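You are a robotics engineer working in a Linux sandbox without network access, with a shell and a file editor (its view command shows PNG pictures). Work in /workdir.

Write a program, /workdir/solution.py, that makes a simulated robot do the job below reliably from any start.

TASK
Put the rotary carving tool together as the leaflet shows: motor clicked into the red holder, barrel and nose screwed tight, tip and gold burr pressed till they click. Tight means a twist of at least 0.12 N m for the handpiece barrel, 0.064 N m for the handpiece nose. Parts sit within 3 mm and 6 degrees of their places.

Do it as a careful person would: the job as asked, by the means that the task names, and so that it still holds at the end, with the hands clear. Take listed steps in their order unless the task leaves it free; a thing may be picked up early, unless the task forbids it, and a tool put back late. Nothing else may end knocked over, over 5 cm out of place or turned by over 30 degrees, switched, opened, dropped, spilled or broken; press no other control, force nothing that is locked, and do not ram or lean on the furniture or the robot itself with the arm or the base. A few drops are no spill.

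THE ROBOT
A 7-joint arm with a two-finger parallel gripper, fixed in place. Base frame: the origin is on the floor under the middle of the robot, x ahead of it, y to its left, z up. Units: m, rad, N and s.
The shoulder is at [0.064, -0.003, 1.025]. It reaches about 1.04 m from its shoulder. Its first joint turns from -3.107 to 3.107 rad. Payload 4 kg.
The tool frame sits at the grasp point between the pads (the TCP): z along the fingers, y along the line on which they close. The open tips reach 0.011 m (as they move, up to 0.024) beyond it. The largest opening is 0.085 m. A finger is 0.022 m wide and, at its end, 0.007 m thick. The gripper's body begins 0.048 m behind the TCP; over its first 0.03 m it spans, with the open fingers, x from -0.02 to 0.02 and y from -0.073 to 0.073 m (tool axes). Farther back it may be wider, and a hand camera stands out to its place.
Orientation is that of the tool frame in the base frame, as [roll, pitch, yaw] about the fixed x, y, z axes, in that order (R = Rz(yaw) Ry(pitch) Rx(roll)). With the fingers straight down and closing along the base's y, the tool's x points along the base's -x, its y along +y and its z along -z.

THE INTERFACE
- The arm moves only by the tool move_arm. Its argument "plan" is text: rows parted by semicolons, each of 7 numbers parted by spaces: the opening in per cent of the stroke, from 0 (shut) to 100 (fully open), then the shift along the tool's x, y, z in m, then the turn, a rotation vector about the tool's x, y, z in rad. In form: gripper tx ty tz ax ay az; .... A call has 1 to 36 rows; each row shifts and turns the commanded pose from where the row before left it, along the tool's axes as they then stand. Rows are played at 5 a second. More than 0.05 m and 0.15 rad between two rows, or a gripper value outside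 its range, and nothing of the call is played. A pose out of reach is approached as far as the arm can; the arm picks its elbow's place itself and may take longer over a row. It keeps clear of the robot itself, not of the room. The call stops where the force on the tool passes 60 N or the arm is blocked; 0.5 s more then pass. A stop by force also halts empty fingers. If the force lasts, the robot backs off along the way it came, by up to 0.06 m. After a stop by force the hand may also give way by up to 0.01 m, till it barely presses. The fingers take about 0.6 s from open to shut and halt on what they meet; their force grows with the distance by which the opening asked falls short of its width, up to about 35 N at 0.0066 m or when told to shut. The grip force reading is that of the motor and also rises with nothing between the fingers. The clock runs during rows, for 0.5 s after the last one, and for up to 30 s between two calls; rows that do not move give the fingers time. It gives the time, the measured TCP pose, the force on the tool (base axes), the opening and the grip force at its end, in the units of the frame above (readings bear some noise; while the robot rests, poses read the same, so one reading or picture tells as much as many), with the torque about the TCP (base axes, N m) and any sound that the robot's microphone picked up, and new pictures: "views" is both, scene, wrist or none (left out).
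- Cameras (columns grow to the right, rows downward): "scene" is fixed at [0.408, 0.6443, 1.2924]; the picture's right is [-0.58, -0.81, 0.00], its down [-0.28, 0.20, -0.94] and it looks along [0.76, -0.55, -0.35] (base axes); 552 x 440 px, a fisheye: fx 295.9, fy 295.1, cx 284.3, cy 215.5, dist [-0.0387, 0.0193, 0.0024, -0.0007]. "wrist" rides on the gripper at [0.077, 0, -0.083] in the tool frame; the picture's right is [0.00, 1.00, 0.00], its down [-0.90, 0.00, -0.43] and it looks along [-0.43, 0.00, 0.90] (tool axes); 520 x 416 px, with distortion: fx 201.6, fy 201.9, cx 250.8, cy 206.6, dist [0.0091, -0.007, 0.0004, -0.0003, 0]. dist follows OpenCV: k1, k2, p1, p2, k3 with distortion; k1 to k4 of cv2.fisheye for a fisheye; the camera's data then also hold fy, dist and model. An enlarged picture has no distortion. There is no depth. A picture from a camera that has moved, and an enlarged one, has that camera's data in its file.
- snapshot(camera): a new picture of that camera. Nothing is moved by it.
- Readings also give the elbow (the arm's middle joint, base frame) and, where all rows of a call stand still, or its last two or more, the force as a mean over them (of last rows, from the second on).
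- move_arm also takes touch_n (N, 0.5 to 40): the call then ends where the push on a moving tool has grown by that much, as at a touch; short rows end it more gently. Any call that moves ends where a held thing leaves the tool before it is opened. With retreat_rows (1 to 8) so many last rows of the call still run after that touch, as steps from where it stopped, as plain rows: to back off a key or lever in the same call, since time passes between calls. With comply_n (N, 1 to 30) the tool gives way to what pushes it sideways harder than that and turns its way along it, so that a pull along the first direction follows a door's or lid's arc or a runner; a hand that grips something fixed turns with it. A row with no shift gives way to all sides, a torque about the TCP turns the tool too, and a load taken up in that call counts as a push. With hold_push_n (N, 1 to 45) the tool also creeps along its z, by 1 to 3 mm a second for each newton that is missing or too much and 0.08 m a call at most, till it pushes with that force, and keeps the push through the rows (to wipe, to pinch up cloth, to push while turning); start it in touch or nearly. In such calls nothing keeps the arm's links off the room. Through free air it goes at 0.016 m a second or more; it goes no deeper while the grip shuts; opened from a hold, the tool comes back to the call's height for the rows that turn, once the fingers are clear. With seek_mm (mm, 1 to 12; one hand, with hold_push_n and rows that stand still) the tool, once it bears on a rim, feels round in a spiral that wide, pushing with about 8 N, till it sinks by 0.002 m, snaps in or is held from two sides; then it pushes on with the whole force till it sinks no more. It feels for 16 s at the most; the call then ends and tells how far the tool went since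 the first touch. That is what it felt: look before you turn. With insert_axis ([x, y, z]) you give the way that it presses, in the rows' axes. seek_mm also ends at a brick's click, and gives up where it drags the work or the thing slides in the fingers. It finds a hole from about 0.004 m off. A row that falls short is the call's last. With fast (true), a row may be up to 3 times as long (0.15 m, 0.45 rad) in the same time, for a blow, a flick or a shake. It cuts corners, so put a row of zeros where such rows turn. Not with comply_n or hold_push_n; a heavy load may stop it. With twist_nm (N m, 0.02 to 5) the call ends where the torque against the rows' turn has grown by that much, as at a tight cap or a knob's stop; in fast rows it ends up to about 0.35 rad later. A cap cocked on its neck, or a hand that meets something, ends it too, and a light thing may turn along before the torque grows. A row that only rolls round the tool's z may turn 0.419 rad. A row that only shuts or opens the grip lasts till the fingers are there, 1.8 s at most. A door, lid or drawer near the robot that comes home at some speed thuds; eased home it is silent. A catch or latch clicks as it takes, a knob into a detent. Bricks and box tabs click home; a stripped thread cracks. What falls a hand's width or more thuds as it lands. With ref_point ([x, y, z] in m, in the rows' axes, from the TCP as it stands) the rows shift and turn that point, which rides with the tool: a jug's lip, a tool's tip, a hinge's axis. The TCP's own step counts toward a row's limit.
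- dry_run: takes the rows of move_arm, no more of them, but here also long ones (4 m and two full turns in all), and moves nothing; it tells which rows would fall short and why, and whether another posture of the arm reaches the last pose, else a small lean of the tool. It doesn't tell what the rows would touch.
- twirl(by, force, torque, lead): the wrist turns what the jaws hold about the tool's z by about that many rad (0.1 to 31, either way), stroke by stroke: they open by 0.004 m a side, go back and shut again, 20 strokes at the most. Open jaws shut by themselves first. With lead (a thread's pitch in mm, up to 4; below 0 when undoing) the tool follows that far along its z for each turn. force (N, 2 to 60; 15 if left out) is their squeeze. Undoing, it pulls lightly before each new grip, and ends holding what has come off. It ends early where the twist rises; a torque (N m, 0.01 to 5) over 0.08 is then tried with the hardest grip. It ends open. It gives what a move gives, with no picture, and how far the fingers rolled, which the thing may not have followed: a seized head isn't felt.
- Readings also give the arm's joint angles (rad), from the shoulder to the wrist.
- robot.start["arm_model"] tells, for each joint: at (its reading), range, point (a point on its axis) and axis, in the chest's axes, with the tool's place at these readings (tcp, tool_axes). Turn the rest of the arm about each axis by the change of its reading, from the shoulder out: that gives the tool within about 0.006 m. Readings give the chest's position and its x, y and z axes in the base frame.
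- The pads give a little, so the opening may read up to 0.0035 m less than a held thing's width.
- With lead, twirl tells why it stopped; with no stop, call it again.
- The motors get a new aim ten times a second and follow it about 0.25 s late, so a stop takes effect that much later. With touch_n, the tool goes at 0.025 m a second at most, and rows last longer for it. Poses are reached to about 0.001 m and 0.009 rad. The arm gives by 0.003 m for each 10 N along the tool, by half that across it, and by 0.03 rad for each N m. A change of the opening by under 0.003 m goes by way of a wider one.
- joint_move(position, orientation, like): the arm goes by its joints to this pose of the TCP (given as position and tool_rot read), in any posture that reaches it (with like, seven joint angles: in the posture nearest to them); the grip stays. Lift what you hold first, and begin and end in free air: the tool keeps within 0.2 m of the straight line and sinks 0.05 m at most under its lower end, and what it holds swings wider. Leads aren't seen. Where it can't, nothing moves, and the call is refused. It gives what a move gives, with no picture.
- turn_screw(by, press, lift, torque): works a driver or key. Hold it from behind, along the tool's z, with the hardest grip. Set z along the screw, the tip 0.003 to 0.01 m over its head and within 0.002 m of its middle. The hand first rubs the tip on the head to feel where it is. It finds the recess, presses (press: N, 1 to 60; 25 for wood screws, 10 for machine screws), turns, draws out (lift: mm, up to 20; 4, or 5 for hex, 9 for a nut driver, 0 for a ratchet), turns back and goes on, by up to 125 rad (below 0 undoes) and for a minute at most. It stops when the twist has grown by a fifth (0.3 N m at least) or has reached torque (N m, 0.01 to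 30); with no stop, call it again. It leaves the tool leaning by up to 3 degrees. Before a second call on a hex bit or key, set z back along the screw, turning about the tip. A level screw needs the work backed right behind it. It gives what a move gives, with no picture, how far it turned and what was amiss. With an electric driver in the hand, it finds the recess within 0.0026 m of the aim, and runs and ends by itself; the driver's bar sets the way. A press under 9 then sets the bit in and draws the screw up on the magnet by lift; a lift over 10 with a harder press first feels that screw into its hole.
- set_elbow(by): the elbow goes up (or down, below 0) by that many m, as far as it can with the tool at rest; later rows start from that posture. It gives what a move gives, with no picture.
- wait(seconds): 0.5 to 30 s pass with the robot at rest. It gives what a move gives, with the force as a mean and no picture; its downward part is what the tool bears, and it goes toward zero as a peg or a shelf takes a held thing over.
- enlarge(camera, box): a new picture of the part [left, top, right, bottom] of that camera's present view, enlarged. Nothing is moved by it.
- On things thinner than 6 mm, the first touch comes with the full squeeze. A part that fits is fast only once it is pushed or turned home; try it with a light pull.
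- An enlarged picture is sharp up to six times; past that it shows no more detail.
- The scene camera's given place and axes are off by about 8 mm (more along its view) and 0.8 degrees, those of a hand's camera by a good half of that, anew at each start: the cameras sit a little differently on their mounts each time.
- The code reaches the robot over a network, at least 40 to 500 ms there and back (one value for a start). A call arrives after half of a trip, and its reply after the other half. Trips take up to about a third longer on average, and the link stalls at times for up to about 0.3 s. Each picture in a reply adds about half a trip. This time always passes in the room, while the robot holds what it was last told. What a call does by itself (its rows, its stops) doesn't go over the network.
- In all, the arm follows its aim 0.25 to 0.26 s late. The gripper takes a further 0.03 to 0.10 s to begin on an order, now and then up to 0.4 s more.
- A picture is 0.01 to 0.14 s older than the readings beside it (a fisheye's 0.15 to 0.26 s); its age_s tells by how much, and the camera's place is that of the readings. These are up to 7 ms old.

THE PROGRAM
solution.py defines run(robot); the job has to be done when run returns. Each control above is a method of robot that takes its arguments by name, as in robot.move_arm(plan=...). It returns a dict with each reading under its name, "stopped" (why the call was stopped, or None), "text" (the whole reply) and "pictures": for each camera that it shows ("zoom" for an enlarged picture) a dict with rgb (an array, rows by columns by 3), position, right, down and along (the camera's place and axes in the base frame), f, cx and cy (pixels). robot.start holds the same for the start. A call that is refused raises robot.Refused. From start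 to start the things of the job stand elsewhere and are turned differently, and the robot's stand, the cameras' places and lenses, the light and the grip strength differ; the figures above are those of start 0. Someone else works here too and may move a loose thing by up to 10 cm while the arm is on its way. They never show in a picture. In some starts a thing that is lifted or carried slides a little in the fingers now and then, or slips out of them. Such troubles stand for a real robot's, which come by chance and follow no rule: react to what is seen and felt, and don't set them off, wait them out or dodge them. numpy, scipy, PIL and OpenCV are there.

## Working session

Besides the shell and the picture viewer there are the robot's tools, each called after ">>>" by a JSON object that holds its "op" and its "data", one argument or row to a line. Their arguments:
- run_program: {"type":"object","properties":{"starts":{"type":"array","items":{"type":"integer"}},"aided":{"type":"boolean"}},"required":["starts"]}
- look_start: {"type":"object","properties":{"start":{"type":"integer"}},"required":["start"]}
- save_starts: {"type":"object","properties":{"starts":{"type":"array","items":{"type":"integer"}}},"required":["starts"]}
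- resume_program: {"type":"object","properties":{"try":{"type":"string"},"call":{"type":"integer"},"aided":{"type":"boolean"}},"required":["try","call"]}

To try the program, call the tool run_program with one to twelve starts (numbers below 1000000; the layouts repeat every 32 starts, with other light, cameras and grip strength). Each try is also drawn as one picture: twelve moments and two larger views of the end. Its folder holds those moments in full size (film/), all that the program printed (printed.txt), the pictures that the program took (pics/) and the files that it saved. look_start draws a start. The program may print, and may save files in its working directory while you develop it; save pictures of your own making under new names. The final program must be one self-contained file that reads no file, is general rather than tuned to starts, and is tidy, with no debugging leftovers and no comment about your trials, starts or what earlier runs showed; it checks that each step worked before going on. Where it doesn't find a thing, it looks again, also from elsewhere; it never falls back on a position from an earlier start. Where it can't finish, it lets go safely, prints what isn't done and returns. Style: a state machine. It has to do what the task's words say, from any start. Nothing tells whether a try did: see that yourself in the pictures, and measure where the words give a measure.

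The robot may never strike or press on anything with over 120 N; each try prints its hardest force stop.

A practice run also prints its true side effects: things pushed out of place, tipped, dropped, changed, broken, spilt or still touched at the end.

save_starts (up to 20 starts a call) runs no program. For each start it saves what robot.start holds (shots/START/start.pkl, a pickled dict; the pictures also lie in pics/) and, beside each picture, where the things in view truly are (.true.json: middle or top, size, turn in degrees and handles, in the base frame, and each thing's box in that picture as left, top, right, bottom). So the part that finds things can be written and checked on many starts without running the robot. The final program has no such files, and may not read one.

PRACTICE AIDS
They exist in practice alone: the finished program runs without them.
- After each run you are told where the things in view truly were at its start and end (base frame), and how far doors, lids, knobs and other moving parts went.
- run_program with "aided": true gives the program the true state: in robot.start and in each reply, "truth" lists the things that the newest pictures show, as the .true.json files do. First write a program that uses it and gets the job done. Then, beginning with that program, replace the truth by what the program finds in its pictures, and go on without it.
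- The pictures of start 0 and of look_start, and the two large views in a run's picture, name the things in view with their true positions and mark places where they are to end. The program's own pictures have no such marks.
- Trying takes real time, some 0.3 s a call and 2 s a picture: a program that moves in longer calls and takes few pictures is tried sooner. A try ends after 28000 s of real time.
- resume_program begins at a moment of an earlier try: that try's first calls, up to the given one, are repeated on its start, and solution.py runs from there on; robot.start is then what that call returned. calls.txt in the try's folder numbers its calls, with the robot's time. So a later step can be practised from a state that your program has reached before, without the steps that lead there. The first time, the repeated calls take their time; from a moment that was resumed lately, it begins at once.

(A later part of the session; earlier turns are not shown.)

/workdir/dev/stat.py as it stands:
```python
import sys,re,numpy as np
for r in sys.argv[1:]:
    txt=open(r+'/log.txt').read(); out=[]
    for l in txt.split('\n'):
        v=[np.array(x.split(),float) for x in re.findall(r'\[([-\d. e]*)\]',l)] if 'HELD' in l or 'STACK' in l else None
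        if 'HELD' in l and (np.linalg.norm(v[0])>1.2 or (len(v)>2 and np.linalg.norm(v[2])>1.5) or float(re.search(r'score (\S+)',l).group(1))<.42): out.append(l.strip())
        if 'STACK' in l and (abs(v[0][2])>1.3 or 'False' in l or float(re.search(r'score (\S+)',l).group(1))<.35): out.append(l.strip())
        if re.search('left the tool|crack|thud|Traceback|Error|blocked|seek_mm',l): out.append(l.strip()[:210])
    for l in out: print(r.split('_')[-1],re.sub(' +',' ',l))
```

```bash
cd /workdir && python3 dev/stat.py runs/023_* | grep -v "STACK tip" | cut -c1-200; for s in 19 28; do sed -n '/^GRASP tip/,$p' runs/023_start$s/log.txt | grep -v "      fit" | sed 's/ j \[.*elb//; s/ table.*\(stance\)/ \1/; s/ table.*//' | head -17 | cut -c1-170; done;  sed -n '/^APPROACH tip/,$p' runs/023_start11/log.txt | head -9 | cut -c1-200
```

```text
start22 HELD 36 barrel moved [ 0.17 -0.05 2.82] turned [ 0.14 0.03 -0.09] score 0.52 true slide [ 0.31 -0.61 3.27] tilt 0
start22 HELD 47 nose moved [-0.05 -0.03 2.16] turned [ 0.14 -1.05 -0.18] score 0.56 true slide [ 0.95 -0.44 2.27] tilt 1
start23 HELD 22 coupling moved [ 0.05 -0.03 -1.39] turned [ 0.11 0.17 -0. ] score 0.52 true slide [-0.06 0.17 -1.09] tilt 0
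start24 HELD 33 barrel moved [-0.3 -0.05 3.67] turned [ 0.11 -0.71 -0.04] score 0.50 true slide [ 0.77 -0.18 3.86] tilt 1
start24 HELD 44 nose moved [ 2.3 -0.1 2.59] turned [-0.41 2.24 0.75] score 0.53 true slide [2.12 0.01 3.57] tilt 2
start24 STACK nose [ 0.33 -0.01 1.34] score 0.54 fast True
start25 HELD 50 lock ring moved [-0.01 0.12 -2.14] turned [-0.32 0.06 0.02] score 0.50 true slide [ 0.04 -0.27 -2.31] tilt 0
start26 HELD 16 motor moved [ 0.16 -0.08 -0.01] turned [1.24 0.17 3.49] score 0.60 true slide [ 1.3 -0.44 -0.64] tilt 0
start26 STACK motor [0.22 0.17 1.46] score 0.60 fast False
start26 play 4 {} went [-0.2 0.4 0.2] F [ 0.4 -0.6 -0.1] w 0.0000 foot [ 33.12 191.44 26.5 ] stopped in row 1: the held thing left the tool; the commanded pose is now the measured one
start28 HELD 27 spindle moved [-0.09 0. 2.02] turned [ 0.02 -0.1 0.01] score 0.55 true slide [ 0.25 -0.63 2.57] tilt 0
GRASP tip t=640 tool [522.  138.8 863.7] 1.37 w 0.0604 stance [3.77 0.  ]
      play 23 {'touch_n': 4} went [ -0.9  -0.7 -95.6] F [ 0.07 -0.1   0.37] w 0.0312  
CARRY tip t=651 tool [520.  138.7 766.1] 1.32 w 0.0141
ALIGN tip t=660 tool [679.8 -18.9 946.9] 1.31 w 0.0141
      HELD 53 tip moved [ 0.06  0.04 -0.  ] turned [-0.26  0.17 -0.15] score 0.64 true slide [ 0.25 -0.01 -0.34] tilt 0
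INSERT tip t=664 tool [679.8 -19.3 938.7] 1.30 w 0.0141
      play 8 {'hold_push_n': 6} went [ 1.2  0.4 -8.5] F [-0.26  0.14  3.34] w 0.0141 foot [1.3  0.68 4.11]  
PRESS tip t=666 tool [681.  -18.9 930.2] 1.30 w 0.0141
      play 8 {'hold_push_n': 14} went [ 0.   0.  -0.5] F [-1.76 -0.13 12.39] w 0.0141 foot [1.44 0.61 3.61]  
      play 8 {'hold_push_n': 20} went [ 0.5 -0.4 -3.4] F [-3.74  0.08 17.27] w 0.0141 foot [2.06 0.23 0.21]  
      play 8 {'hold_push_n': 26} went [-0.2  0.1 -2.2] F [-3.85  0.19 24.12] w 0.0141 foot [ 1.98  0.38 -1.99]  
RELEASE tip t=673 tool [681.3 -19.2 924.1] 1.31 w 0.0141
      play 6 {'hold_push_n': 1} went [-0.7  0.2  0.1] F [0.52 0.46 6.47] w 0.0141 foot [ 0.92  0.65 -1.89]  
VERIFY tip t=679 tool [680.4 -19.3 935.8] 1.31 w 0.0603
      STACK tip [ 0.29 -0.4  -0.63] score 0.36 fast False
INSERT tip t=692 tool [680.1 -19.7 925.6] 1.30 w 0.0139
      play 4 {'hold_push_n': 6} went [ 0.3 -0.1 -0.5] F [-1.07 -0.1   5.02] w 0.0139 foot [ 0.61 -0.34 -1.13]  
GRASP tip t=602 tool [608.  172.9 864.5] 1.32 w 0.0598 stance [2.73 0.  ]
      play 23 {'touch_n': 4} went [  0.2   0.  -94.5] F [-0.03 -0.29 -0.09] w 0.0312  
CARRY tip t=614 tool [608.3 174.2 765.7] 1.28 w 0.0144
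ALIGN tip t=623 tool [630.  -20.8 947. ] 1.35 w 0.0144
      HELD 49 tip moved [ 0.05 -0.03 -0.01] turned [0.19 0.21 0.01] score 0.63 true slide [ 0.42 -0.03 -0.63] tilt 0
INSERT tip t=628 tool [630.5 -20.1 938.2] 1.34 w 0.0144
      play 8 {'hold_push_n': 6} went [ 1.4 -0.4 -8.6] F [-0.12 -0.04  3.14] w 0.0144 foot [ 1.77 -0.49  3.91]  
PRESS tip t=630 tool [631.9 -20.5 929.6] 1.34 w 0.0144
      play 8 {'hold_push_n': 14} went [ 0.5 -0.1 -0.3] F [-1.48 -0.39 12.54] w 0.0140 foot [ 2.41 -0.59  3.61]  
      play 8 {'hold_push_n': 20} went [-0.1  0.  -4.6] F [-2.03 -0.05 17.35] w 0.0140 foot [ 2.37 -0.57 -0.99]  
      play 8 {'hold_push_n': 26} went [ 0.6 -0.5 -0.5] F [-3.4  -0.03 24.57] w 0.0140 foot [ 2.95 -1.11 -1.49]  
      play 8 {'hold_push_n': 34} went [ 0.   0.1 -0.3] F [-5.18 -0.35 33.21] w 0.0140 foot [ 3.   -1.09 -1.79]  
RELEASE tip t=640 tool [632.9 -21.  923.9] 1.35 w 0.0140
      play 6 {'hold_push_n': 1} went [-1.1  0.3  0.3] F [ 0.16 -0.14  7.95] w 0.0140 foot [ 1.4  -0.71 -1.49]  
VERIFY tip t=646 tool [630.7 -19.9 936.3] 1.34 w 0.0605
      STACK tip [-0.04 -0.06  0.41] score 0.38 fast False
INSERT tip t=661 tool [630.6 -20.4 926.7] 1.35 w 0.0140
APPROACH tip t=534 tool [679.3  29.9 892.2] j [ 0.04  0.86  0.02  1.02 -0.03  1.25 -0.23] elb 1.30 w 0.0605 table 0.7401
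SURVEY tip t=534 tool [679.3  29.9 892.2] j [ 0.04  0.86  0.02  1.02 -0.03  1.25 -0.23] elb 1.30 w 0.0605 table 0.7401
      seen tip [635.98  18.96 740.06] [0.41] err [-0.02 -0.04  0.06]
      seen gold burr [766.63 -36.87 744.06] [0.61] err [-0.37  0.13  0.06]
      leaflet [931.21  18.21 740.06] [0.93, 0.023, 0.873] block [764.66   3.08 740.06] [0.765, 0.003, 0.75]
APPROACH tip t=562 tool [ 673.    32.6 1051. ] j [-0.12  0.72 -0.53  0.88  0.45  1.5   2.35] elb 1.34 w 0.0851 table 0.7401
SURVEY tip t=562 tool [ 673.    32.6 1051. ] j [-0.12  0.72 -0.53  0.88  0.45  1.5   2.35] elb 1.34 w 0.0851 table 0.7401
      seen tip [635.99  19.02 740.06] [0.36] err [-0.01  0.02  0.06]
      seen gold burr [766.46 -36.82 744.06] [0.52] err [-0.54  0.18  0.06]
```

```bash
cd /workdir && wc -l src/*.py dev/*.py && cat src/a_geom.py src/b_shapes.py
```

```text
   106 src/a_geom.py
   248 src/b_shapes.py
   179 src/c_view.py
   116 src/d_arm.py
    59 src/e_eye.py
   138 src/f_find.py
   137 src/g_scene.py
   377 src/h_job.py
    18 dev/ba0.py
    52 dev/ba1.py
    62 dev/base.py
    37 dev/collect.py
    15 dev/crops.py
    16 dev/crops2.py
     8 dev/e1.py
    10 dev/e2.py
    88 dev/hook.py
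    22 dev/lib.py
    10 dev/look1.py
    10 dev/mont.py
    19 dev/prof.py
    35 dev/prof2.py
    24 dev/prof3.py
     8 dev/show.py
     9 dev/stat.py
    21 dev/t1.py
    20 dev/t10.py
    16 dev/t11.py
    10 dev/t12.py
    21 dev/t13.py
    13 dev/t14.py
    14 dev/t15.py
    16 dev/t16.py
    12 dev/t2.py
    16 dev/t3.py
    16 dev/t4.py
    24 dev/t5.py
     9 dev/t6.py
    12 dev/t7.py
     7 dev/t8.py
    16 dev/t9.py
    45 dev/tune.py
    75 dev/vis.py
    31 dev/x.py
  2197 total
"""Assemble the rotary carving tool in its red holder, in the order of the leaflet.

Every part is known by its turned profile.  The profile's edges are matched to enlarged
pictures of the hand camera, which is first calibrated on the holder.  A state machine
then takes each part through look, grasp, carry, insert, fasten and verify.
Units are m, rad and N; the profiles are written in mm.
"""
import collections
import math
from dataclasses import dataclass

import cv2
import numpy as np
from scipy.spatial.transform import Rotation

MM = 0.001
UP = np.array([0.0, 0.0, 1.0])


# ---------------------------------------------------------------- geometry

def turn(vector):
    """Rotation matrix of a rotation vector."""
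    return cv2.Rodrigues(np.asarray(vector, float))[0]


def turn_vector(matrix):
    return Rotation.from_matrix(matrix).as_rotvec()


def unit(vector):
    return vector / (np.linalg.norm(vector, axis=-1, keepdims=True) + 1e-12)


def wrap(angle, period=2 * math.pi):
    return (angle + period / 2) % period - period / 2


def swing(source, goal):
    """Shortest rotation vector that takes one unit vector to another."""
    axis = np.cross(source, goal)
    return unit(axis) * math.atan2(np.linalg.norm(axis), source @ goal)


def grid(*axes):
    return np.stack(np.meshgrid(*axes, indexing='ij'), -1).reshape(-1, len(axes))


def span(half, step):
    count = int(round(half / step))
    return np.arange(-count, count + 1) * step


class Pose:
    """A rigid placement: position p and rotation matrix R."""

    def __init__(self, p, R=None):
        self.p = np.array(p, float)
        self.R = np.eye(3) if R is None else np.array(R, float)

    def __mul__(self, other):
        return Pose(self.apply(other.p), self.R @ other.R)

    def inverse(self):
        return Pose(-self.R.T @ self.p, self.R.T)

    def apply(self, points):
        return np.asarray(points, float) @ self.R.T + self.p

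    def local(self, points):
        return (np.asarray(points, float) - self.p) @ self.R

    def shifted(self, offset):
        return Pose(self.p + offset, self.R)

    def turned(self, vector, pivot=None):
        Q = turn(vector)
        pivot = self.p if pivot is None else pivot
        return Pose(pivot + Q @ (self.p - pivot), Q @ self.R)

    @property
    def axis(self):
        return self.R[:, 2]

    @property
    def tilt(self):
        return math.acos(np.clip(self.R[2, 2], -1, 1))

    @property
    def yaw(self):
        return math.atan2(self.R[1, 0], self.R[0, 0])


FINGERS_DOWN = np.diag([-1.0, 1.0, -1.0])


def hand_down(yaw, lean=0.0):
    """Tool rotation with the camera looking along `yaw` and the fingers leaning that way."""
    return turn([0, 0, yaw]) @ turn([0, -lean, 0]) @ FINGERS_DOWN


def split_hand(R):
    """Inverse of hand_down for any lean: (yaw, lean vector in the base frame)."""
    lean = swing(-UP, R[:, 2])
    flat = turn(-lean) @ R @ FINGERS_DOWN
    return math.atan2(flat[1, 0], flat[0, 0]), lean


# ---------------------------------------------------------------- shapes

def circle_edge(centre, radius, count):
    angle = (np.arange(count) + 0.5) * 2 * math.pi / count
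    out = np.stack([np.cos(angle), np.sin(angle), 0 * angle], 1)
    return centre + radius * out, np.cross(UP, out)


def line_edge(start, end, count):
    part = (np.arange(count)[:, None] + 0.7) / (count + 0.4)
    return start + (end - start) * part, np.tile(unit(end - start), (count, 1))


def hexagon(radius, height, phase):
    angle = phase + np.arange(7) * math.pi / 3
    return np.stack([radius * np.cos(angle), radius * np.sin(angle), 0 * angle + height], 1)


class Shape:
    """A solid of revolution about its z axis, with the foot at z = 0.

    profile: (radius, height) of the outline from the foot up; rims: (radius, height) of
    the circles that show as edges; marks: (colour, radius, height) of tell-tale bands;
    bore: radius of a hole that can be seen through.
    """

    def __init__(self, profile, rims, marks=(), bore=-1.0):
        self.bore = bore * MM
        self.profile = np.array(profile, float) * MM
        self.rims = np.array(rims, float).reshape(-1, 2) * MM
        self.marks = [(colour, r * MM, z * MM) for colour, r, z in marks]
        self.height = self.profile[-1, 1]
        self.radius = self.profile[:, 0].max()

    def radius_at(self, heights):
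        levels = self.profile[:, 1] + np.arange(len(self.profile)) * 1e-9
        return np.interp(heights, levels, self.profile[:, 0], left=0, right=0)

    def hides(self, points, eye, margin=-0.15 * MM):
        """Which of the points (own frame) the solid hides from the eye."""
        way = unit(eye - points)
        nearest = -((points - UP * self.height / 2) * way).sum(1)
        reach = math.hypot(self.radius, self.height / 2) + MM
        steps = np.maximum(nearest[:, None] + span(reach, MM), 0.8 * MM)
        ray = points[:, None] + way[:, None] * steps[..., None]
        radius, out = self.radius_at(ray[..., 2]), np.hypot(ray[..., 0], ray[..., 1])
        return ((out < radius + margin) & (out > self.bore - margin) & (radius > 0)).any(1)

    def contours(self, eye, gap):
        """The lines along which the side turns away from the eye."""
        away, bearing = math.hypot(eye[0], eye[1]), math.atan2(eye[1], eye[0])
        found = []
        for (r0, z0), (r1, z1) in zip(self.profile[:-1], self.profile[1:]):
            if z1 - z0 < 1.5 * MM:
                continue
            cosine = (r0 + (r1 - r0) / (z1 - z0) * (eye[2] - z0)) / max(away, 1e-6)
            if abs(cosine) > 0.95:
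                continue
            count = max(1, round((z1 - z0) * away / np.linalg.norm(eye) / gap))
            for angle in (bearing + math.acos(cosine), bearing - math.acos(cosine)):
                out = np.array([math.cos(angle), math.sin(angle), 0])
                found.append(line_edge(r0 * out + z0 * UP, r1 * out + z1 * UP, count))
        return found

    def extras(self, eye, gap):
        return []

    def surface(self):
        heights = np.linspace(0.1 * MM, self.height - 0.1 * MM, 2 + round(self.height / (5 * MM)))
        return np.concatenate([circle_edge(z * UP, self.radius_at(z), 12)[0] for z in heights])

    def edges(self, eye):
        """Points and tangents (own frame) of all edges that the eye can see."""
        gap = float(np.clip(math.sqrt(self.radius * self.height) / 16, 0.7 * MM, 1.8 * MM))
        found = self.contours(eye, gap) + self.extras(eye, gap)
        found += [circle_edge(z * UP, r, max(18, round(5.5 * r / gap))) for r, z in self.rims]
        points, tangents = (np.concatenate(column) for column in zip(*found))
        seen = ~self.hides(points, eye)
        return points[seen], tangents[seen]


class KeyedMotor(Shape):
    """The motor with the edges of its hexagonal foot; a flat faces along its x."""

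    def contours(self, eye, gap):
        return [(points, tangents) for points, tangents in super().contours(eye, gap)
                if points[0, 2] > 20 * MM]

    def extras(self, eye, gap):
        corners = hexagon(13.72 * MM, 1.8 * MM, math.pi / 6)
        facing = [(eye - a) @ (a + b) > 0 for a, b in zip(corners[:-1], corners[1:])]
        found = []
        for k in range(6):
            if facing[k]:
                found.append(line_edge(corners[k], corners[k + 1], 10))
            if facing[k] or facing[k - 1]:
                found.append(line_edge(corners[k], corners[k] + UP * 17 * MM, 10))
        return found


class BallBurr(Shape):
    BALL, RADIUS = 47 * MM, 4.97 * MM

    def extras(self, eye, gap):
        points, tangents = circle_edge(np.zeros(3), self.RADIUS, 30)
        facing = turn(swing(UP, unit(eye - self.BALL * UP)))
        return [(points @ facing.T + self.BALL * UP, tangents @ facing.T)]


class Holder(Shape):
    """The red holder; its x is the plate's long side and faces a flat of the socket."""

    def contours(self, eye, gap):
        return []

    def extras(self, eye, gap):
        corners = hexagon(14.25 * MM, self.height, math.pi / 6)
        socket = [line_edge(a, b, 9) for a, b in zip(corners[:-1], corners[1:])]
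        bolts = [circle_edge(np.array([x, y, 14.75]) * MM, 4.35 * MM, 14)
                 for x in (-38, 38) for y in (-22, 22)]
        return socket + bolts


class Panel:
    """A thing that is known by one rectangular face: a corner and two sides, in mm."""

    def __init__(self, corner, side, other):
        self.corner, self.side, self.other = (np.array(v, float) * MM for v in (corner, side, other))
        self.height = self.corner[2] + self.other[2]

    def edges(self, eye):
        corners = [self.corner + a * self.side + b * self.other
                   for a, b in ((0, 0), (1, 0), (1, 1), (0, 1), (0, 0))]
        found = [line_edge(a, b, 40) for a, b in zip(corners[:-1], corners[1:])]
        return tuple(np.concatenate(column) for column in zip(*found))

    def surface(self):
        shares = grid(np.linspace(0, 1, 29), np.linspace(0, 1, 15))
        return self.corner + shares @ [self.side, self.other]


HOLDER = Holder([(22.4, 0), (22.4, 33)], [(22.4, 33)])
PLATE = Panel((-46, -30, 14), (92, 0, 0), (0, 60, 0))
BLOCK = Panel((-58, -22, 20), (116, 0, 0), (0, 44, 0))
BLOCK_PITCH = 40 * MM       # from the middle hole to the outer ones
LEAFLET = Panel((0, -210, 2), (0, 420, 0), (190, 0, 262))

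MOTOR_FORM = ([(11.8, 0), (11.8, 1.4), (12.6, 20), (13.7, 20), (13.7, 58), (13.9, 58), (13.9, 62),
               (9, 62), (9, 68.2), (8.2, 69), (2.5, 69), (2.5, 78), (1.6, 79)],
              [(13.9, 58.1), (13.85, 61.8), (8.95, 62), (8.25, 69), (2.5, 69.1), (1.65, 79)],
              [('dark', 13.7, 28), ('dark', 13.7, 40), ('dark', 13.7, 52)])
MOTOR = Shape(*MOTOR_FORM)
KEYED_MOTOR = KeyedMotor(*MOTOR_FORM)
COUPLING = Shape([(6.4, 0), (6.4, 19.6), (6, 20)], [(6.35, 0.4), (6.37, 19.6), (3.3, 20)],
                 [('cream', 4.8, 20), ('cream', 6.4, 15)])
SPINDLE = Shape([(2.5, 0), (2.5, 9), (6.5, 9), (6.5, 15), (5, 15), (5, 24), (6.6, 24),
                 (6.6, 29), (3.55, 32.3), (3.55, 76.5), (3.2, 77)],
                [(6.6, 10.3), (6.55, 13.7), (6.6, 25.4), (6.6, 28.3), (3.2, 76.9), (2.45, 77)],
                [('gold', 6.5, 12), ('gold', 6.5, 26.8)])
BARREL = Shape([(13.8, 0), (13.8, 9.4), (10.6, 10), (10.6, 39.7), (8.95, 40.5), (8.95, 47.3), (8.2, 48)],
               [(13.8, 0.5), (13.75, 9.3), (10.6, 10.2), (10.5, 39.8), (8.2, 48), (6.95, 48)],
               [('dark', 13.8, 5), ('light', 10.6, 22), ('light', 10.6, 32)])
RING = Shape([(13.5, 0), (13.5, 28), (12.9, 29)], [(13.45, 0.7), (12.95, 28.9), (11.4, 29), (11.05, 0.35)],
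             [('dark', 13.5, 8), ('dark', 13.5, 16), ('dark', 13.5, 24)], bore=11.05)
NOSE = Shape([(12.8, 0), (12.8, 8.5), (10.4, 15.5), (7.65, 46), (5, 46), (5, 50)],
             [(12.8, 0.1), (7.55, 46), (5, 50), (3.9, 50)],
             [('dark', 12.8, 5), ('dark', 9.9, 22), ('dark', 8.4, 38)])
TIP = Shape([(7.55, 0), (7.55, 8), (5.6, 10)], [(7.6, 0.15), (7.6, 8), (5.6, 10), (3.95, 10)])
BURR = BallBurr([(0.9, 0), (1.45, 0.6), (1.45, 42.2), (3.2, 43.2), (4.4, 44.6), (4.9, 46), (5, 47),
                 (4.9, 48), (4.4, 49.4), (3.2, 50.8), (0.1, 52)], [(1.45, 0.6)],
                [('gold', 4.6, 49), ('gold', 3.2, 50.8)])
TAPER_BURR = Shape([(4.5, 0), (4.5, 58)], [])


@dataclass(eq=False)
class Part:
    """One step of the leaflet.  Heights are those of the part's foot above the table."""

    name: str
    shape: Shape
    fastening: str          # 'slide', 'click' or 'screw'
    seat: float             # height when it is home
    entry: float            # height at which it first comes near what is built
    play: float             # how far above the seat it rests before it is pressed or screwed
    grip: float             # the fingertips' height above the foot
    width: float            # between the fingers
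    stored: float = 0.0     # height at which it stands ready
    sunk: float = -1.0      # how much of it is hidden when it is home
    torque: float = 0.0


PARTS = [
    Part('motor', MOTOR, 'click', 0.012, 0.033, 0.004, 0.0290, 0.0276, sunk=0.022),
    Part('coupling', COUPLING, 'slide', 0.081, 0.091, 0.0, 0.0050, 0.0127),
    Part('spindle', SPINDLE, 'slide', 0.0925, 0.101, 0.0, 0.0360, 0.0070, stored=0.011, sunk=0.009),
    Part('barrel', BARREL, 'screw', 0.074, 0.1695, 0.0032, 0.0290, 0.0214, torque=0.18),
    Part('lock ring', RING, 'slide', 0.0845, 0.1695, 0.0, 0.0180, 0.0272),
    Part('nose', NOSE, 'screw', 0.114, 0.1695, 0.0034, 0.0030, 0.0257, torque=0.10),
    Part('tip', TIP, 'click', 0.160, 0.1695, 0.0045, 0.0020, 0.0150),
    Part('gold burr', BURR, 'click', 0.149, 0.170, 0.005, 0.0350, 0.0100, stored=0.004, sunk=0.024),
]


# ---------------------------------------------------------------- the hand's own shape

STROKE = 0.085
PAD_PIVOT = 5 * MM          # back from the fingertips; here the pads cross the part's axis


def finger_reach(width):
    """How far the fingertips stand beyond the TCP at this opening."""
    return math.sqrt(0.0571 ** 2 - (width / 2 - 0.0049) ** 2) - 0.0328


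def hand_boxes(width):
    """Boxes (low corner, high corner; tool frame) of the fingers and the palm."""
    tip, inner = finger_reach(width), width / 2
    finger = [((-0.011, inner, tip - 0.038), (0.011, inner + 0.0075, tip)),
              ((-0.008, inner + 0.007, tip - 0.038), (0.008, inner + 0.016, tip - 0.003)),
              ((-0.014, inner + 0.001, tip - 0.056), (0.014, inner + 0.030, tip - 0.035)),
              ((-0.020, 0.006 + inner / 2, -0.078), (0.020, 0.050 + 0.55 * inner, tip - 0.046))]
    boxes = []
    for (x0, y0, z0), (x1, y1, z1) in finger:
        boxes += [((x0, y0, z0), (x1, y1, z1)), ((x0, -y1, z0), (x1, -y0, z1))]
    return np.array(boxes + [((-0.020, -0.045, -0.078), (0.020, 0.045, -0.048))])


WRIST_BOXES = np.array([((-0.062, -0.048, -0.150), (0.045, 0.048, -0.075)),
                        ((-0.050, -0.050, -0.360), (0.050, 0.050, -0.150)),
                        ((0.040, -0.022, -0.125), (0.102, 0.022, -0.070)),
                        ((0.040, -0.048, -0.180), (0.078, 0.048, -0.135))])


def boxes_hide(boxes, points, eye):
    """Which points lie behind one of the boxes as seen from the eye (all in one frame)."""
    way = points - eye
    way = np.where(np.abs(way) < 1e-9, 1e-9, way)[:, None, None]
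    ends = (boxes[None] - eye) / way
    enter, leave = ends.min(2).max(2), ends.max(2).min(2)
    return ((enter < leave) & (enter < 1) & (leave > 0)).any(1)


def box_distance(boxes, points):
    """Distance from each point to the nearest box."""
    outside = np.maximum(boxes[None, :, 0] - points[:, None], points[:, None] - boxes[None, :, 1])
    return np.linalg.norm(np.maximum(outside, 0), axis=2).min(1)
```

```bash
cd /workdir && cat src/c_view.py src/d_arm.py src/e_eye.py
```

```text
# ---------------------------------------------------------------- pictures

class View:
    """An undistorted picture of the hand camera, with the state of the hand at that time."""

    BINS = 12               # edge directions

    def __init__(self, picture, tool, width, mount):
        self.rgb = picture['rgb']
        self.size = np.array(self.rgb.shape[1::-1])
        self.focal = picture['f']
        self.centre = np.array([picture['cx'], picture['cy']])
        self.tool, self.width = tool, width
        self.camera = tool * mount
        self.image = cv2.GaussianBlur(12 * np.sqrt(self.rgb.astype(np.float32) + 4), (0, 0), 0.9)
        dx, dy = (cv2.Sobel(self.image, cv2.CV_32F, *d, scale=0.125) for d in ((1, 0), (0, 1)))
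        xx, yy, xy = (dx * dx).sum(2), (dy * dy).sum(2), (dx * dy).sum(2)
        self.slope = np.sqrt((xx + yy + np.hypot(xx - yy, 2 * xy)) / 2)
        self.direction = np.arctan2(2 * xy, xx - yy) / 2
        self.grain = max(0.5, float(np.percentile(self.slope, 40)))
        self.maps = {}

    def project(self, points):
        seen = self.camera.local(points)
        return seen[..., :2] / np.maximum(seen[..., 2:], 0.01) * self.focal + self.centre

    def ray(self, pixels):
        flat = (np.asarray(pixels, float) - self.centre) / self.focal
        return np.concatenate([flat, np.ones_like(flat[..., :1])], -1) @ self.camera.R.T

    def ground(self, pixels, height):
        """Where the pixels' rays meet the level plane at that height."""
        ray = self.ray(pixels)
        return self.camera.p + ray * (height - self.camera.p[2]) / np.minimum(ray[..., 2:], -1e-3)

    def pixel_size(self, point):
        return max(self.camera.local(point)[2], 0.01) / self.focal

    def shows(self, points, border=4):
        """Which points are inside the picture and not behind the fingers."""
        pixels = self.project(points)
        inside = ((pixels > border) & (pixels < self.size - 1 - border)).all(-1)
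        boxes = hand_boxes(self.width) + np.array([[-0.8], [0.8]]) * MM
        return inside & ~boxes_hide(boxes, self.tool.local(points), self.tool.local(self.camera.p))

    def colours(self, points):
        pixels = np.clip(np.rint(self.project(points)), 0, self.size - 1).astype(int)
        return (self.image[pixels[..., 1], pixels[..., 0]] / 12) ** 2 - 4

    def normals(self, points, tangents):
        pixels = self.project(points)
        along = unit(self.project(points + 0.1 * MM * tangents) - pixels)
        return pixels, np.stack([along[:, 1], -along[:, 0]], 1)

    def edge_map(self, slack):
        """Per edge direction and pixel: how near such an edge is, beyond the usual clutter."""
        slack = max(1, round(slack))
        if slack not in self.maps:
            y, x = np.indices(self.slope.shape, np.float32)
            cos, sin = np.cos(self.direction), np.sin(self.direction)
            ridge = np.ones(self.slope.shape, bool)
            for side in (-1, 1):
                ridge &= self.slope >= cv2.remap(self.slope, x + side * cos, y + side * sin, cv2.INTER_LINEAR)
            strength = ridge * np.clip((self.slope / self.grain - 1.8) / 2.7, 0, 1)
            disc = cv2.getStructuringElement(cv2.MORPH_ELLIPSE, (2 * slack + 1,) * 2)
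            layers = np.zeros((self.BINS, self.size[1] + 2, self.size[0] + 2), np.float32)
            for k in range(self.BINS):
                off = np.abs(wrap(self.direction - k * math.pi / self.BINS, math.pi))
                near = cv2.dilate(strength * np.clip(2.2 - off / 0.2, 0, 1).astype(np.float32), disc)
                near = cv2.GaussianBlur(near.astype(np.float32), (0, 0), 0.45 * slack)
                layers[k, 1:-1, 1:-1] = near - 0.7 * cv2.blur(near, (12 * slack + 1,) * 2)
            self.maps = {slack: layers}
        return self.maps[slack]

    def support(self, points, tangents, offsets, slack):
        """Summed edge evidence for the points at each of the offsets; slack is in m."""
        layers = self.edge_map(slack / self.pixel_size(self.ground(self.size / 2, points[0, 2])))
        normal = self.normals(points, tangents)[1]
        layer = np.rint(np.arctan2(normal[:, 1], normal[:, 0]) / math.pi * self.BINS).astype(int) % self.BINS
        seen = (self.camera.local(points)[None] + (offsets @ self.camera.R)[:, None]).astype(np.float32)
        scale = self.focal / np.maximum(seen[..., 2], 0.01)
        x, y = (np.clip(seen[..., k] * scale + self.centre[k] + 1.5, 0, self.size[k] + 1).astype(int)
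                for k in (0, 1))
        return layers[layer, y, x].sum(1)

    def snap(self, points, tangents, reach):
        """The nearest strong edge within `reach` pixels across each point: pixel, normal, weight."""
        pixels, normal = self.normals(points, tangents)
        along = np.stack([-normal[:, 1], normal[:, 0]], 1)
        steps = span(math.ceil(reach) + 1.5, 0.5)
        line = pixels[:, None] + normal[:, None] * steps[:, None]
        profile = sum(cv2.remap(self.image, (line + side * along[:, None]).astype(np.float32), None,
                                cv2.INTER_LINEAR, borderMode=cv2.BORDER_REPLICATE)
                      for side in (-1.5, 0, 1.5))
        slope, steps = np.linalg.norm(profile[:, 4:] - profile[:, :-4], axis=2) / 6, steps[2:-2]
        peak = (slope[:, 1:-1] >= slope[:, :-2]) & (slope[:, 1:-1] >= slope[:, 2:])
        merit = peak * np.sqrt(slope[:, 1:-1]) * np.exp(-0.5 * (steps[1:-1] / (0.7 * reach)) ** 2)
        best, row = merit.argmax(1) + 1, np.arange(len(points))
        before, top, after = (slope[row, best + k] for k in (-1, 0, 1))
        offset = steps[best] + 0.25 * (before - after) / np.minimum(before - 2 * top + after, -1e-6)
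        weight = peak.any(1) * np.clip((top / self.grain - 1.2) / 4, 0, 1)
        return pixels + normal * np.where(weight > 0, offset, 0)[:, None], normal, weight


# ---------------------------------------------------------------- matching shapes to pictures

def visible_edges(shape, pose, view, floor=-math.inf):
    """The shape's edges that the view shows, above the height `floor`, in the base frame."""
    points, tangents = shape.edges(pose.local(view.camera.p))
    points, tangents = pose.apply(points), tangents @ pose.R.T
    keep = view.shows(points) & (points[:, 2] > floor)
    return points[keep], tangents[keep]


def search(shape, views, poses, offsets, slack, floor=-math.inf):
    """Try each pose at each offset; returns the best placement and its share of matched edges."""
    best = (poses[0], -math.inf)
    for pose in poses:
        total, count = np.zeros(len(offsets)), 0
        for view in views:
            points, tangents = visible_edges(shape, pose, view, floor)
            if len(points):
                total += view.support(points, tangents, offsets, slack)
                count += len(points)
        if total.max() / (count + 10) > best[1]:
            best = (pose.shifted(offsets[total.argmax()]), total.max() / (count + 10))
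    return best


def solve(residuals, sigmas, guess, rounds=4):
    """Robust Gauss-Newton on residuals in pixels, with a prior of width `sigmas` around zero."""
    x = guess / sigmas
    for _ in range(rounds):
        r = residuals(x * sigmas)
        J = np.stack([(residuals((x + 1e-3 * e) * sigmas) - r) / 1e-3 for e in np.eye(len(x))], 1)
        w = 1 / (1 + (r / 0.8) ** 2)
        x -= np.linalg.solve(J.T @ (J * w[:, None]) + np.eye(len(x)), J.T @ (w * r) + x)
    return x * sigmas


def refine(shape, views, pose, sigmas, reaches=(1.2, 0.8, 0.5, 0.35), axes=np.eye(3),
           floor=-math.inf, prior=None, pivot=None):
    """Fit the pose to the edges.

    sigmas: freedom to shift along and to turn about the `axes` (six numbers), around `prior`;
    reaches: how far (mm) to look for edges in each round; pivot: the point that it turns about.
    """
    prior = prior or pose
    sigmas = np.maximum(np.array(sigmas, float), 1e-6)
    middle = UP * shape.height / 2 if pivot is None else prior.local(pivot)
    for reach in reaches:
        matches = []
        for view in views:
            points, tangents = visible_edges(shape, pose, view, floor)
            if len(points):
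                pixels = max(1.5, reach * MM / view.pixel_size(pose.p))
                matches.append((view, pose.local(points), *view.snap(points, tangents, pixels)))
        if not matches:
            break
        so_far = np.r_[(pose.apply(middle) - prior.apply(middle)) @ axes,
                       turn_vector(pose.R @ prior.R.T) @ axes]

        def place(x):
            return prior.turned(axes @ x[3:], prior.apply(middle)).shifted(axes @ x[:3])

        def residuals(x):
            trial = place(x)
            return np.concatenate([((view.project(trial.apply(points)) - found) * normal).sum(1) * weight
                                   for view, points, found, normal, weight in matches])

        pose = place(solve(residuals, sigmas, so_far))
    return pose


def agreement(shape, views, pose, floor=-math.inf, slack=0.5 * MM):
    """Share of the shape's visible edges that the pictures show at this pose."""
    return search(shape, views, [pose], np.zeros((1, 3)), slack, floor)[1]


# ---------------------------------------------------------------- arm

class Arm:
    """Moves the tool to poses of the base frame and keeps the latest readings."""

    ROLL_LIMIT = 2.85       # of the last joint, with a margin
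    REACH = 0.722           # from the shoulder to the wrist, with the elbow still bent
    WRIST = 0.3095          # from the TCP back to the wrist
    ROW_TURN = 0.14

    def __init__(self, robot):
        self.robot = robot
        self.opening = STROKE
        self.heard = ''
        self.aim = None
        self.take(robot.start)
        model = robot.start['arm_model']
        chest = np.array(robot.start['chest position'])
        self.shoulder = chest + [*model['point'][0][:2], model['point'][1][2]]

    def take(self, reply):
        self.reply = reply
        self.stopped = reply['stopped']
        self.tool = Pose(reply['position'], Rotation.from_euler('xyz', reply['tool_rot']).as_matrix())
        self.width = reply['gripper_width']
        self.roll = reply['joint angles'][6]
        self.force = np.array(reply.get('mean force', reply['ft_force']), float)
        self.heard += ' '.join(line for line in reply['text'].split('\n') if line.startswith('heard'))
        if self.aim is None or np.linalg.norm(turn_vector(self.aim @ self.tool.R.T)) > 0.011:
            self.aim = self.tool.R

    def bearing(self, point):
        return math.atan2(point[1] - self.shoulder[1], point[0] - self.shoulder[0])

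    def stretch(self, pose):
        """Distance from the shoulder to the wrist with the tool at this pose."""
        return np.linalg.norm(pose.p - self.WRIST * pose.axis - self.shoulder)

    def roll_at(self, pose):
        """Expected angle of the last joint at this pose, and the yaw change that leads there."""
        change = split_hand(pose.R)[0] - split_hand(self.aim)[0]
        swept = self.bearing(pose.p) - self.bearing(self.tool.p)
        roll = wrap(self.roll + change - swept)
        return roll, roll - self.roll + swept

    def reaches(self, pose):
        return self.stretch(pose) <= self.REACH and abs(self.roll_at(pose)[0]) <= self.ROLL_LIMIT

    def within_reach(self, pose, height):
        """The pose raised to this height, and drawn toward the shoulder as far as needed."""
        pose = pose.shifted(UP * (height - pose.p[2]))
        inward = unit((self.shoulder - pose.p) * [1, 1, 0])
        poses = [pose.shifted(inward * way) for way in np.arange(0, 0.2, 0.004)]
        return next((pose for pose in poses if self.stretch(pose) <= self.REACH), poses[-1])

    def play(self, steps, **options):
        """Play rows of (shift, turn) at the present opening; ends at the first stop."""
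        percent = 100 * float(np.clip(self.opening / STROKE, 0, 1))
        for first in range(0, len(steps), 36):
            rows = steps[first:first + 36]
            for row in rows:
                self.aim = self.aim @ turn(row[3:])
            plan = '; '.join(' '.join('%.5f' % v for v in (percent, *row)) for row in rows)
            self.take(self.robot.move_arm(plan=plan, **options))
            if self.stopped:
                break
        return not self.stopped

    def move(self, goal, step=0.04, rest=0, **options):
        """Go in a straight line, rolling the way that the last joint allows."""
        yaw, lean = split_hand(self.aim)
        goal_yaw, goal_lean = split_hand(goal.R)
        change = wrap(goal_yaw - yaw)
        if abs(change) > 0.2:
            change = self.roll_at(goal)[1]
        way = goal.p - self.tool.p
        angle = abs(change) + np.linalg.norm(goal_lean - lean)
        count = max(1, math.ceil(np.linalg.norm(way) / step), math.ceil(angle / self.ROW_TURN))
        weights = [1.0] if count == 1 else [0.4] + [1.0] * (count - 1) + [0.6]
        rows, R, done = [], self.aim, 0.0
        for weight in weights:
            share = weight / count
            done += share
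            following = turn(lean + (goal_lean - lean) * done) @ hand_down(yaw + change * done)
            rows.append([*(R.T @ way * share), *turn_vector(R.T @ following)])
            R = following
        return self.play(rows + [[0] * 6] * rest, **options)

    def shift(self, offset, **options):
        return self.move(Pose(self.tool.p + offset, self.aim), **options)

    def settle(self, goal, point=(0, 0, 0), tolerance=0.4 * MM, tries=8):
        """Correct until a point that rides with the tool lies where the goal puts it."""
        self.move(goal, step=0.02, rest=2)
        for _ in range(tries):
            error = goal.apply(point) - self.tool.apply(point)
            if math.hypot(error[0], error[1]) <= tolerance and abs(error[2]) <= 0.8 * MM:
                break
            self.shift(error, rest=2)
        return np.linalg.norm(goal.apply(point) - self.tool.apply(point)) < 2 * MM

    def grip(self, opening, rest=2):
        self.opening = opening
        self.play([[0] * 6] * (1 + rest))

    def push(self, force, seconds, **options):
        """Creep straight down until the tool pushes with this force."""
        rows = [[0] * 6] * int(np.clip(5 * seconds, 2, 36))
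        down = [float(v) for v in self.tool.R.T @ -UP]
        return self.play(rows, hold_push_n=force, insert_axis=down, **options)

    def twirl(self, **options):
        self.take(self.robot.twirl(**options))
        self.aim, self.opening = self.tool.R, self.width


# ---------------------------------------------------------------- hand camera

class Eye:
    """The hand camera: its mount on the tool, and enlarged pictures of places."""

    def __init__(self, robot, arm):
        self.robot, self.arm = robot, arm
        lens = robot.start['pictures']['wrist']
        self.size = np.array(lens['rgb'].shape[1::-1])
        self.focal, self.centre = lens['f'], np.array([lens['cx'], lens['cy']])
        u, _, vt = np.linalg.svd(np.stack([lens[k] for k in ('right', 'down', 'along')], 1))
        self.mount = arm.tool.inverse() * Pose(lens['position'], u @ vt)

    def enlarge(self, middle, zoom):
        size = np.round(self.size / zoom)
        corner = np.round(np.clip(middle - size / 2, 0, self.size - size))
        box = [int(v) for v in (*corner, *(corner + size))]
        return self.robot.enlarge(camera='wrist', box=box)['pictures']['zoom']

    def frame(self, points, margin):
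        """Corners of the box of the plain picture around the points and a margin (m)."""
        seen = (self.arm.tool * self.mount).local(np.atleast_2d(points))
        depth = np.maximum(seen[:, 2:], 0.02)
        pixels = seen[:, :2] / depth * self.focal + self.centre
        border = margin * self.focal / depth
        return (np.clip((pixels - border).min(0), 0, self.size - 1),
                np.clip((pixels + border).max(0), 1, self.size))

    def close_up(self, points, margin):
        """One picture, enlarged as far as still holds the points."""
        low, high = self.frame(points, margin)
        zoom = float(np.clip((self.size / np.maximum(high - low, 1)).min(), 1.25, 6))
        return View(self.enlarge((low + high) / 2, zoom), self.arm.tool, self.arm.width, self.mount)

    def mosaic(self, points, zoom):
        """Enlarged pictures of the region of the points, joined into one."""
        low, high = self.frame(points, 0)
        tile = self.size / zoom - 6
        counts = np.ceil((high - low) / tile).astype(int)
        centre = (self.centre - low) * zoom
        rgb = np.zeros((*np.ceil((high - low) * zoom).astype(int)[::-1], 3), np.uint8)
        for cell in grid(*(np.arange(count) for count in counts)):
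            picture = self.enlarge(low + (cell + 0.5) * (high - low) / counts, zoom)
            scale = self.focal * zoom / picture['f']
            shift = centre - scale * np.array([picture['cx'], picture['cy']])
            cv2.warpAffine(picture['rgb'], np.c_[scale * np.eye(2), shift], rgb.shape[1::-1], rgb,
                           cv2.INTER_CUBIC, cv2.BORDER_TRANSPARENT)
        picture = {'rgb': rgb, 'f': self.focal * zoom, 'cx': centre[0], 'cy': centre[1]}
        return View(picture, self.arm.tool, self.arm.width, self.mount)

    def pose_to_see(self, point, height, yaw, lean=0.0, aside=0.0, below=0.0):
        """Tool pose at this TCP height that has the point so many rad off the picture's middle."""
        R = hand_down(yaw, lean)
        sight = R @ self.mount.R @ [math.tan(aside), -math.tan(below), 1]
        offset = R @ self.mount.p
        camera = point + sight * (height + offset[2] - point[2]) / sight[2]
        return Pose(camera - offset, R)
```

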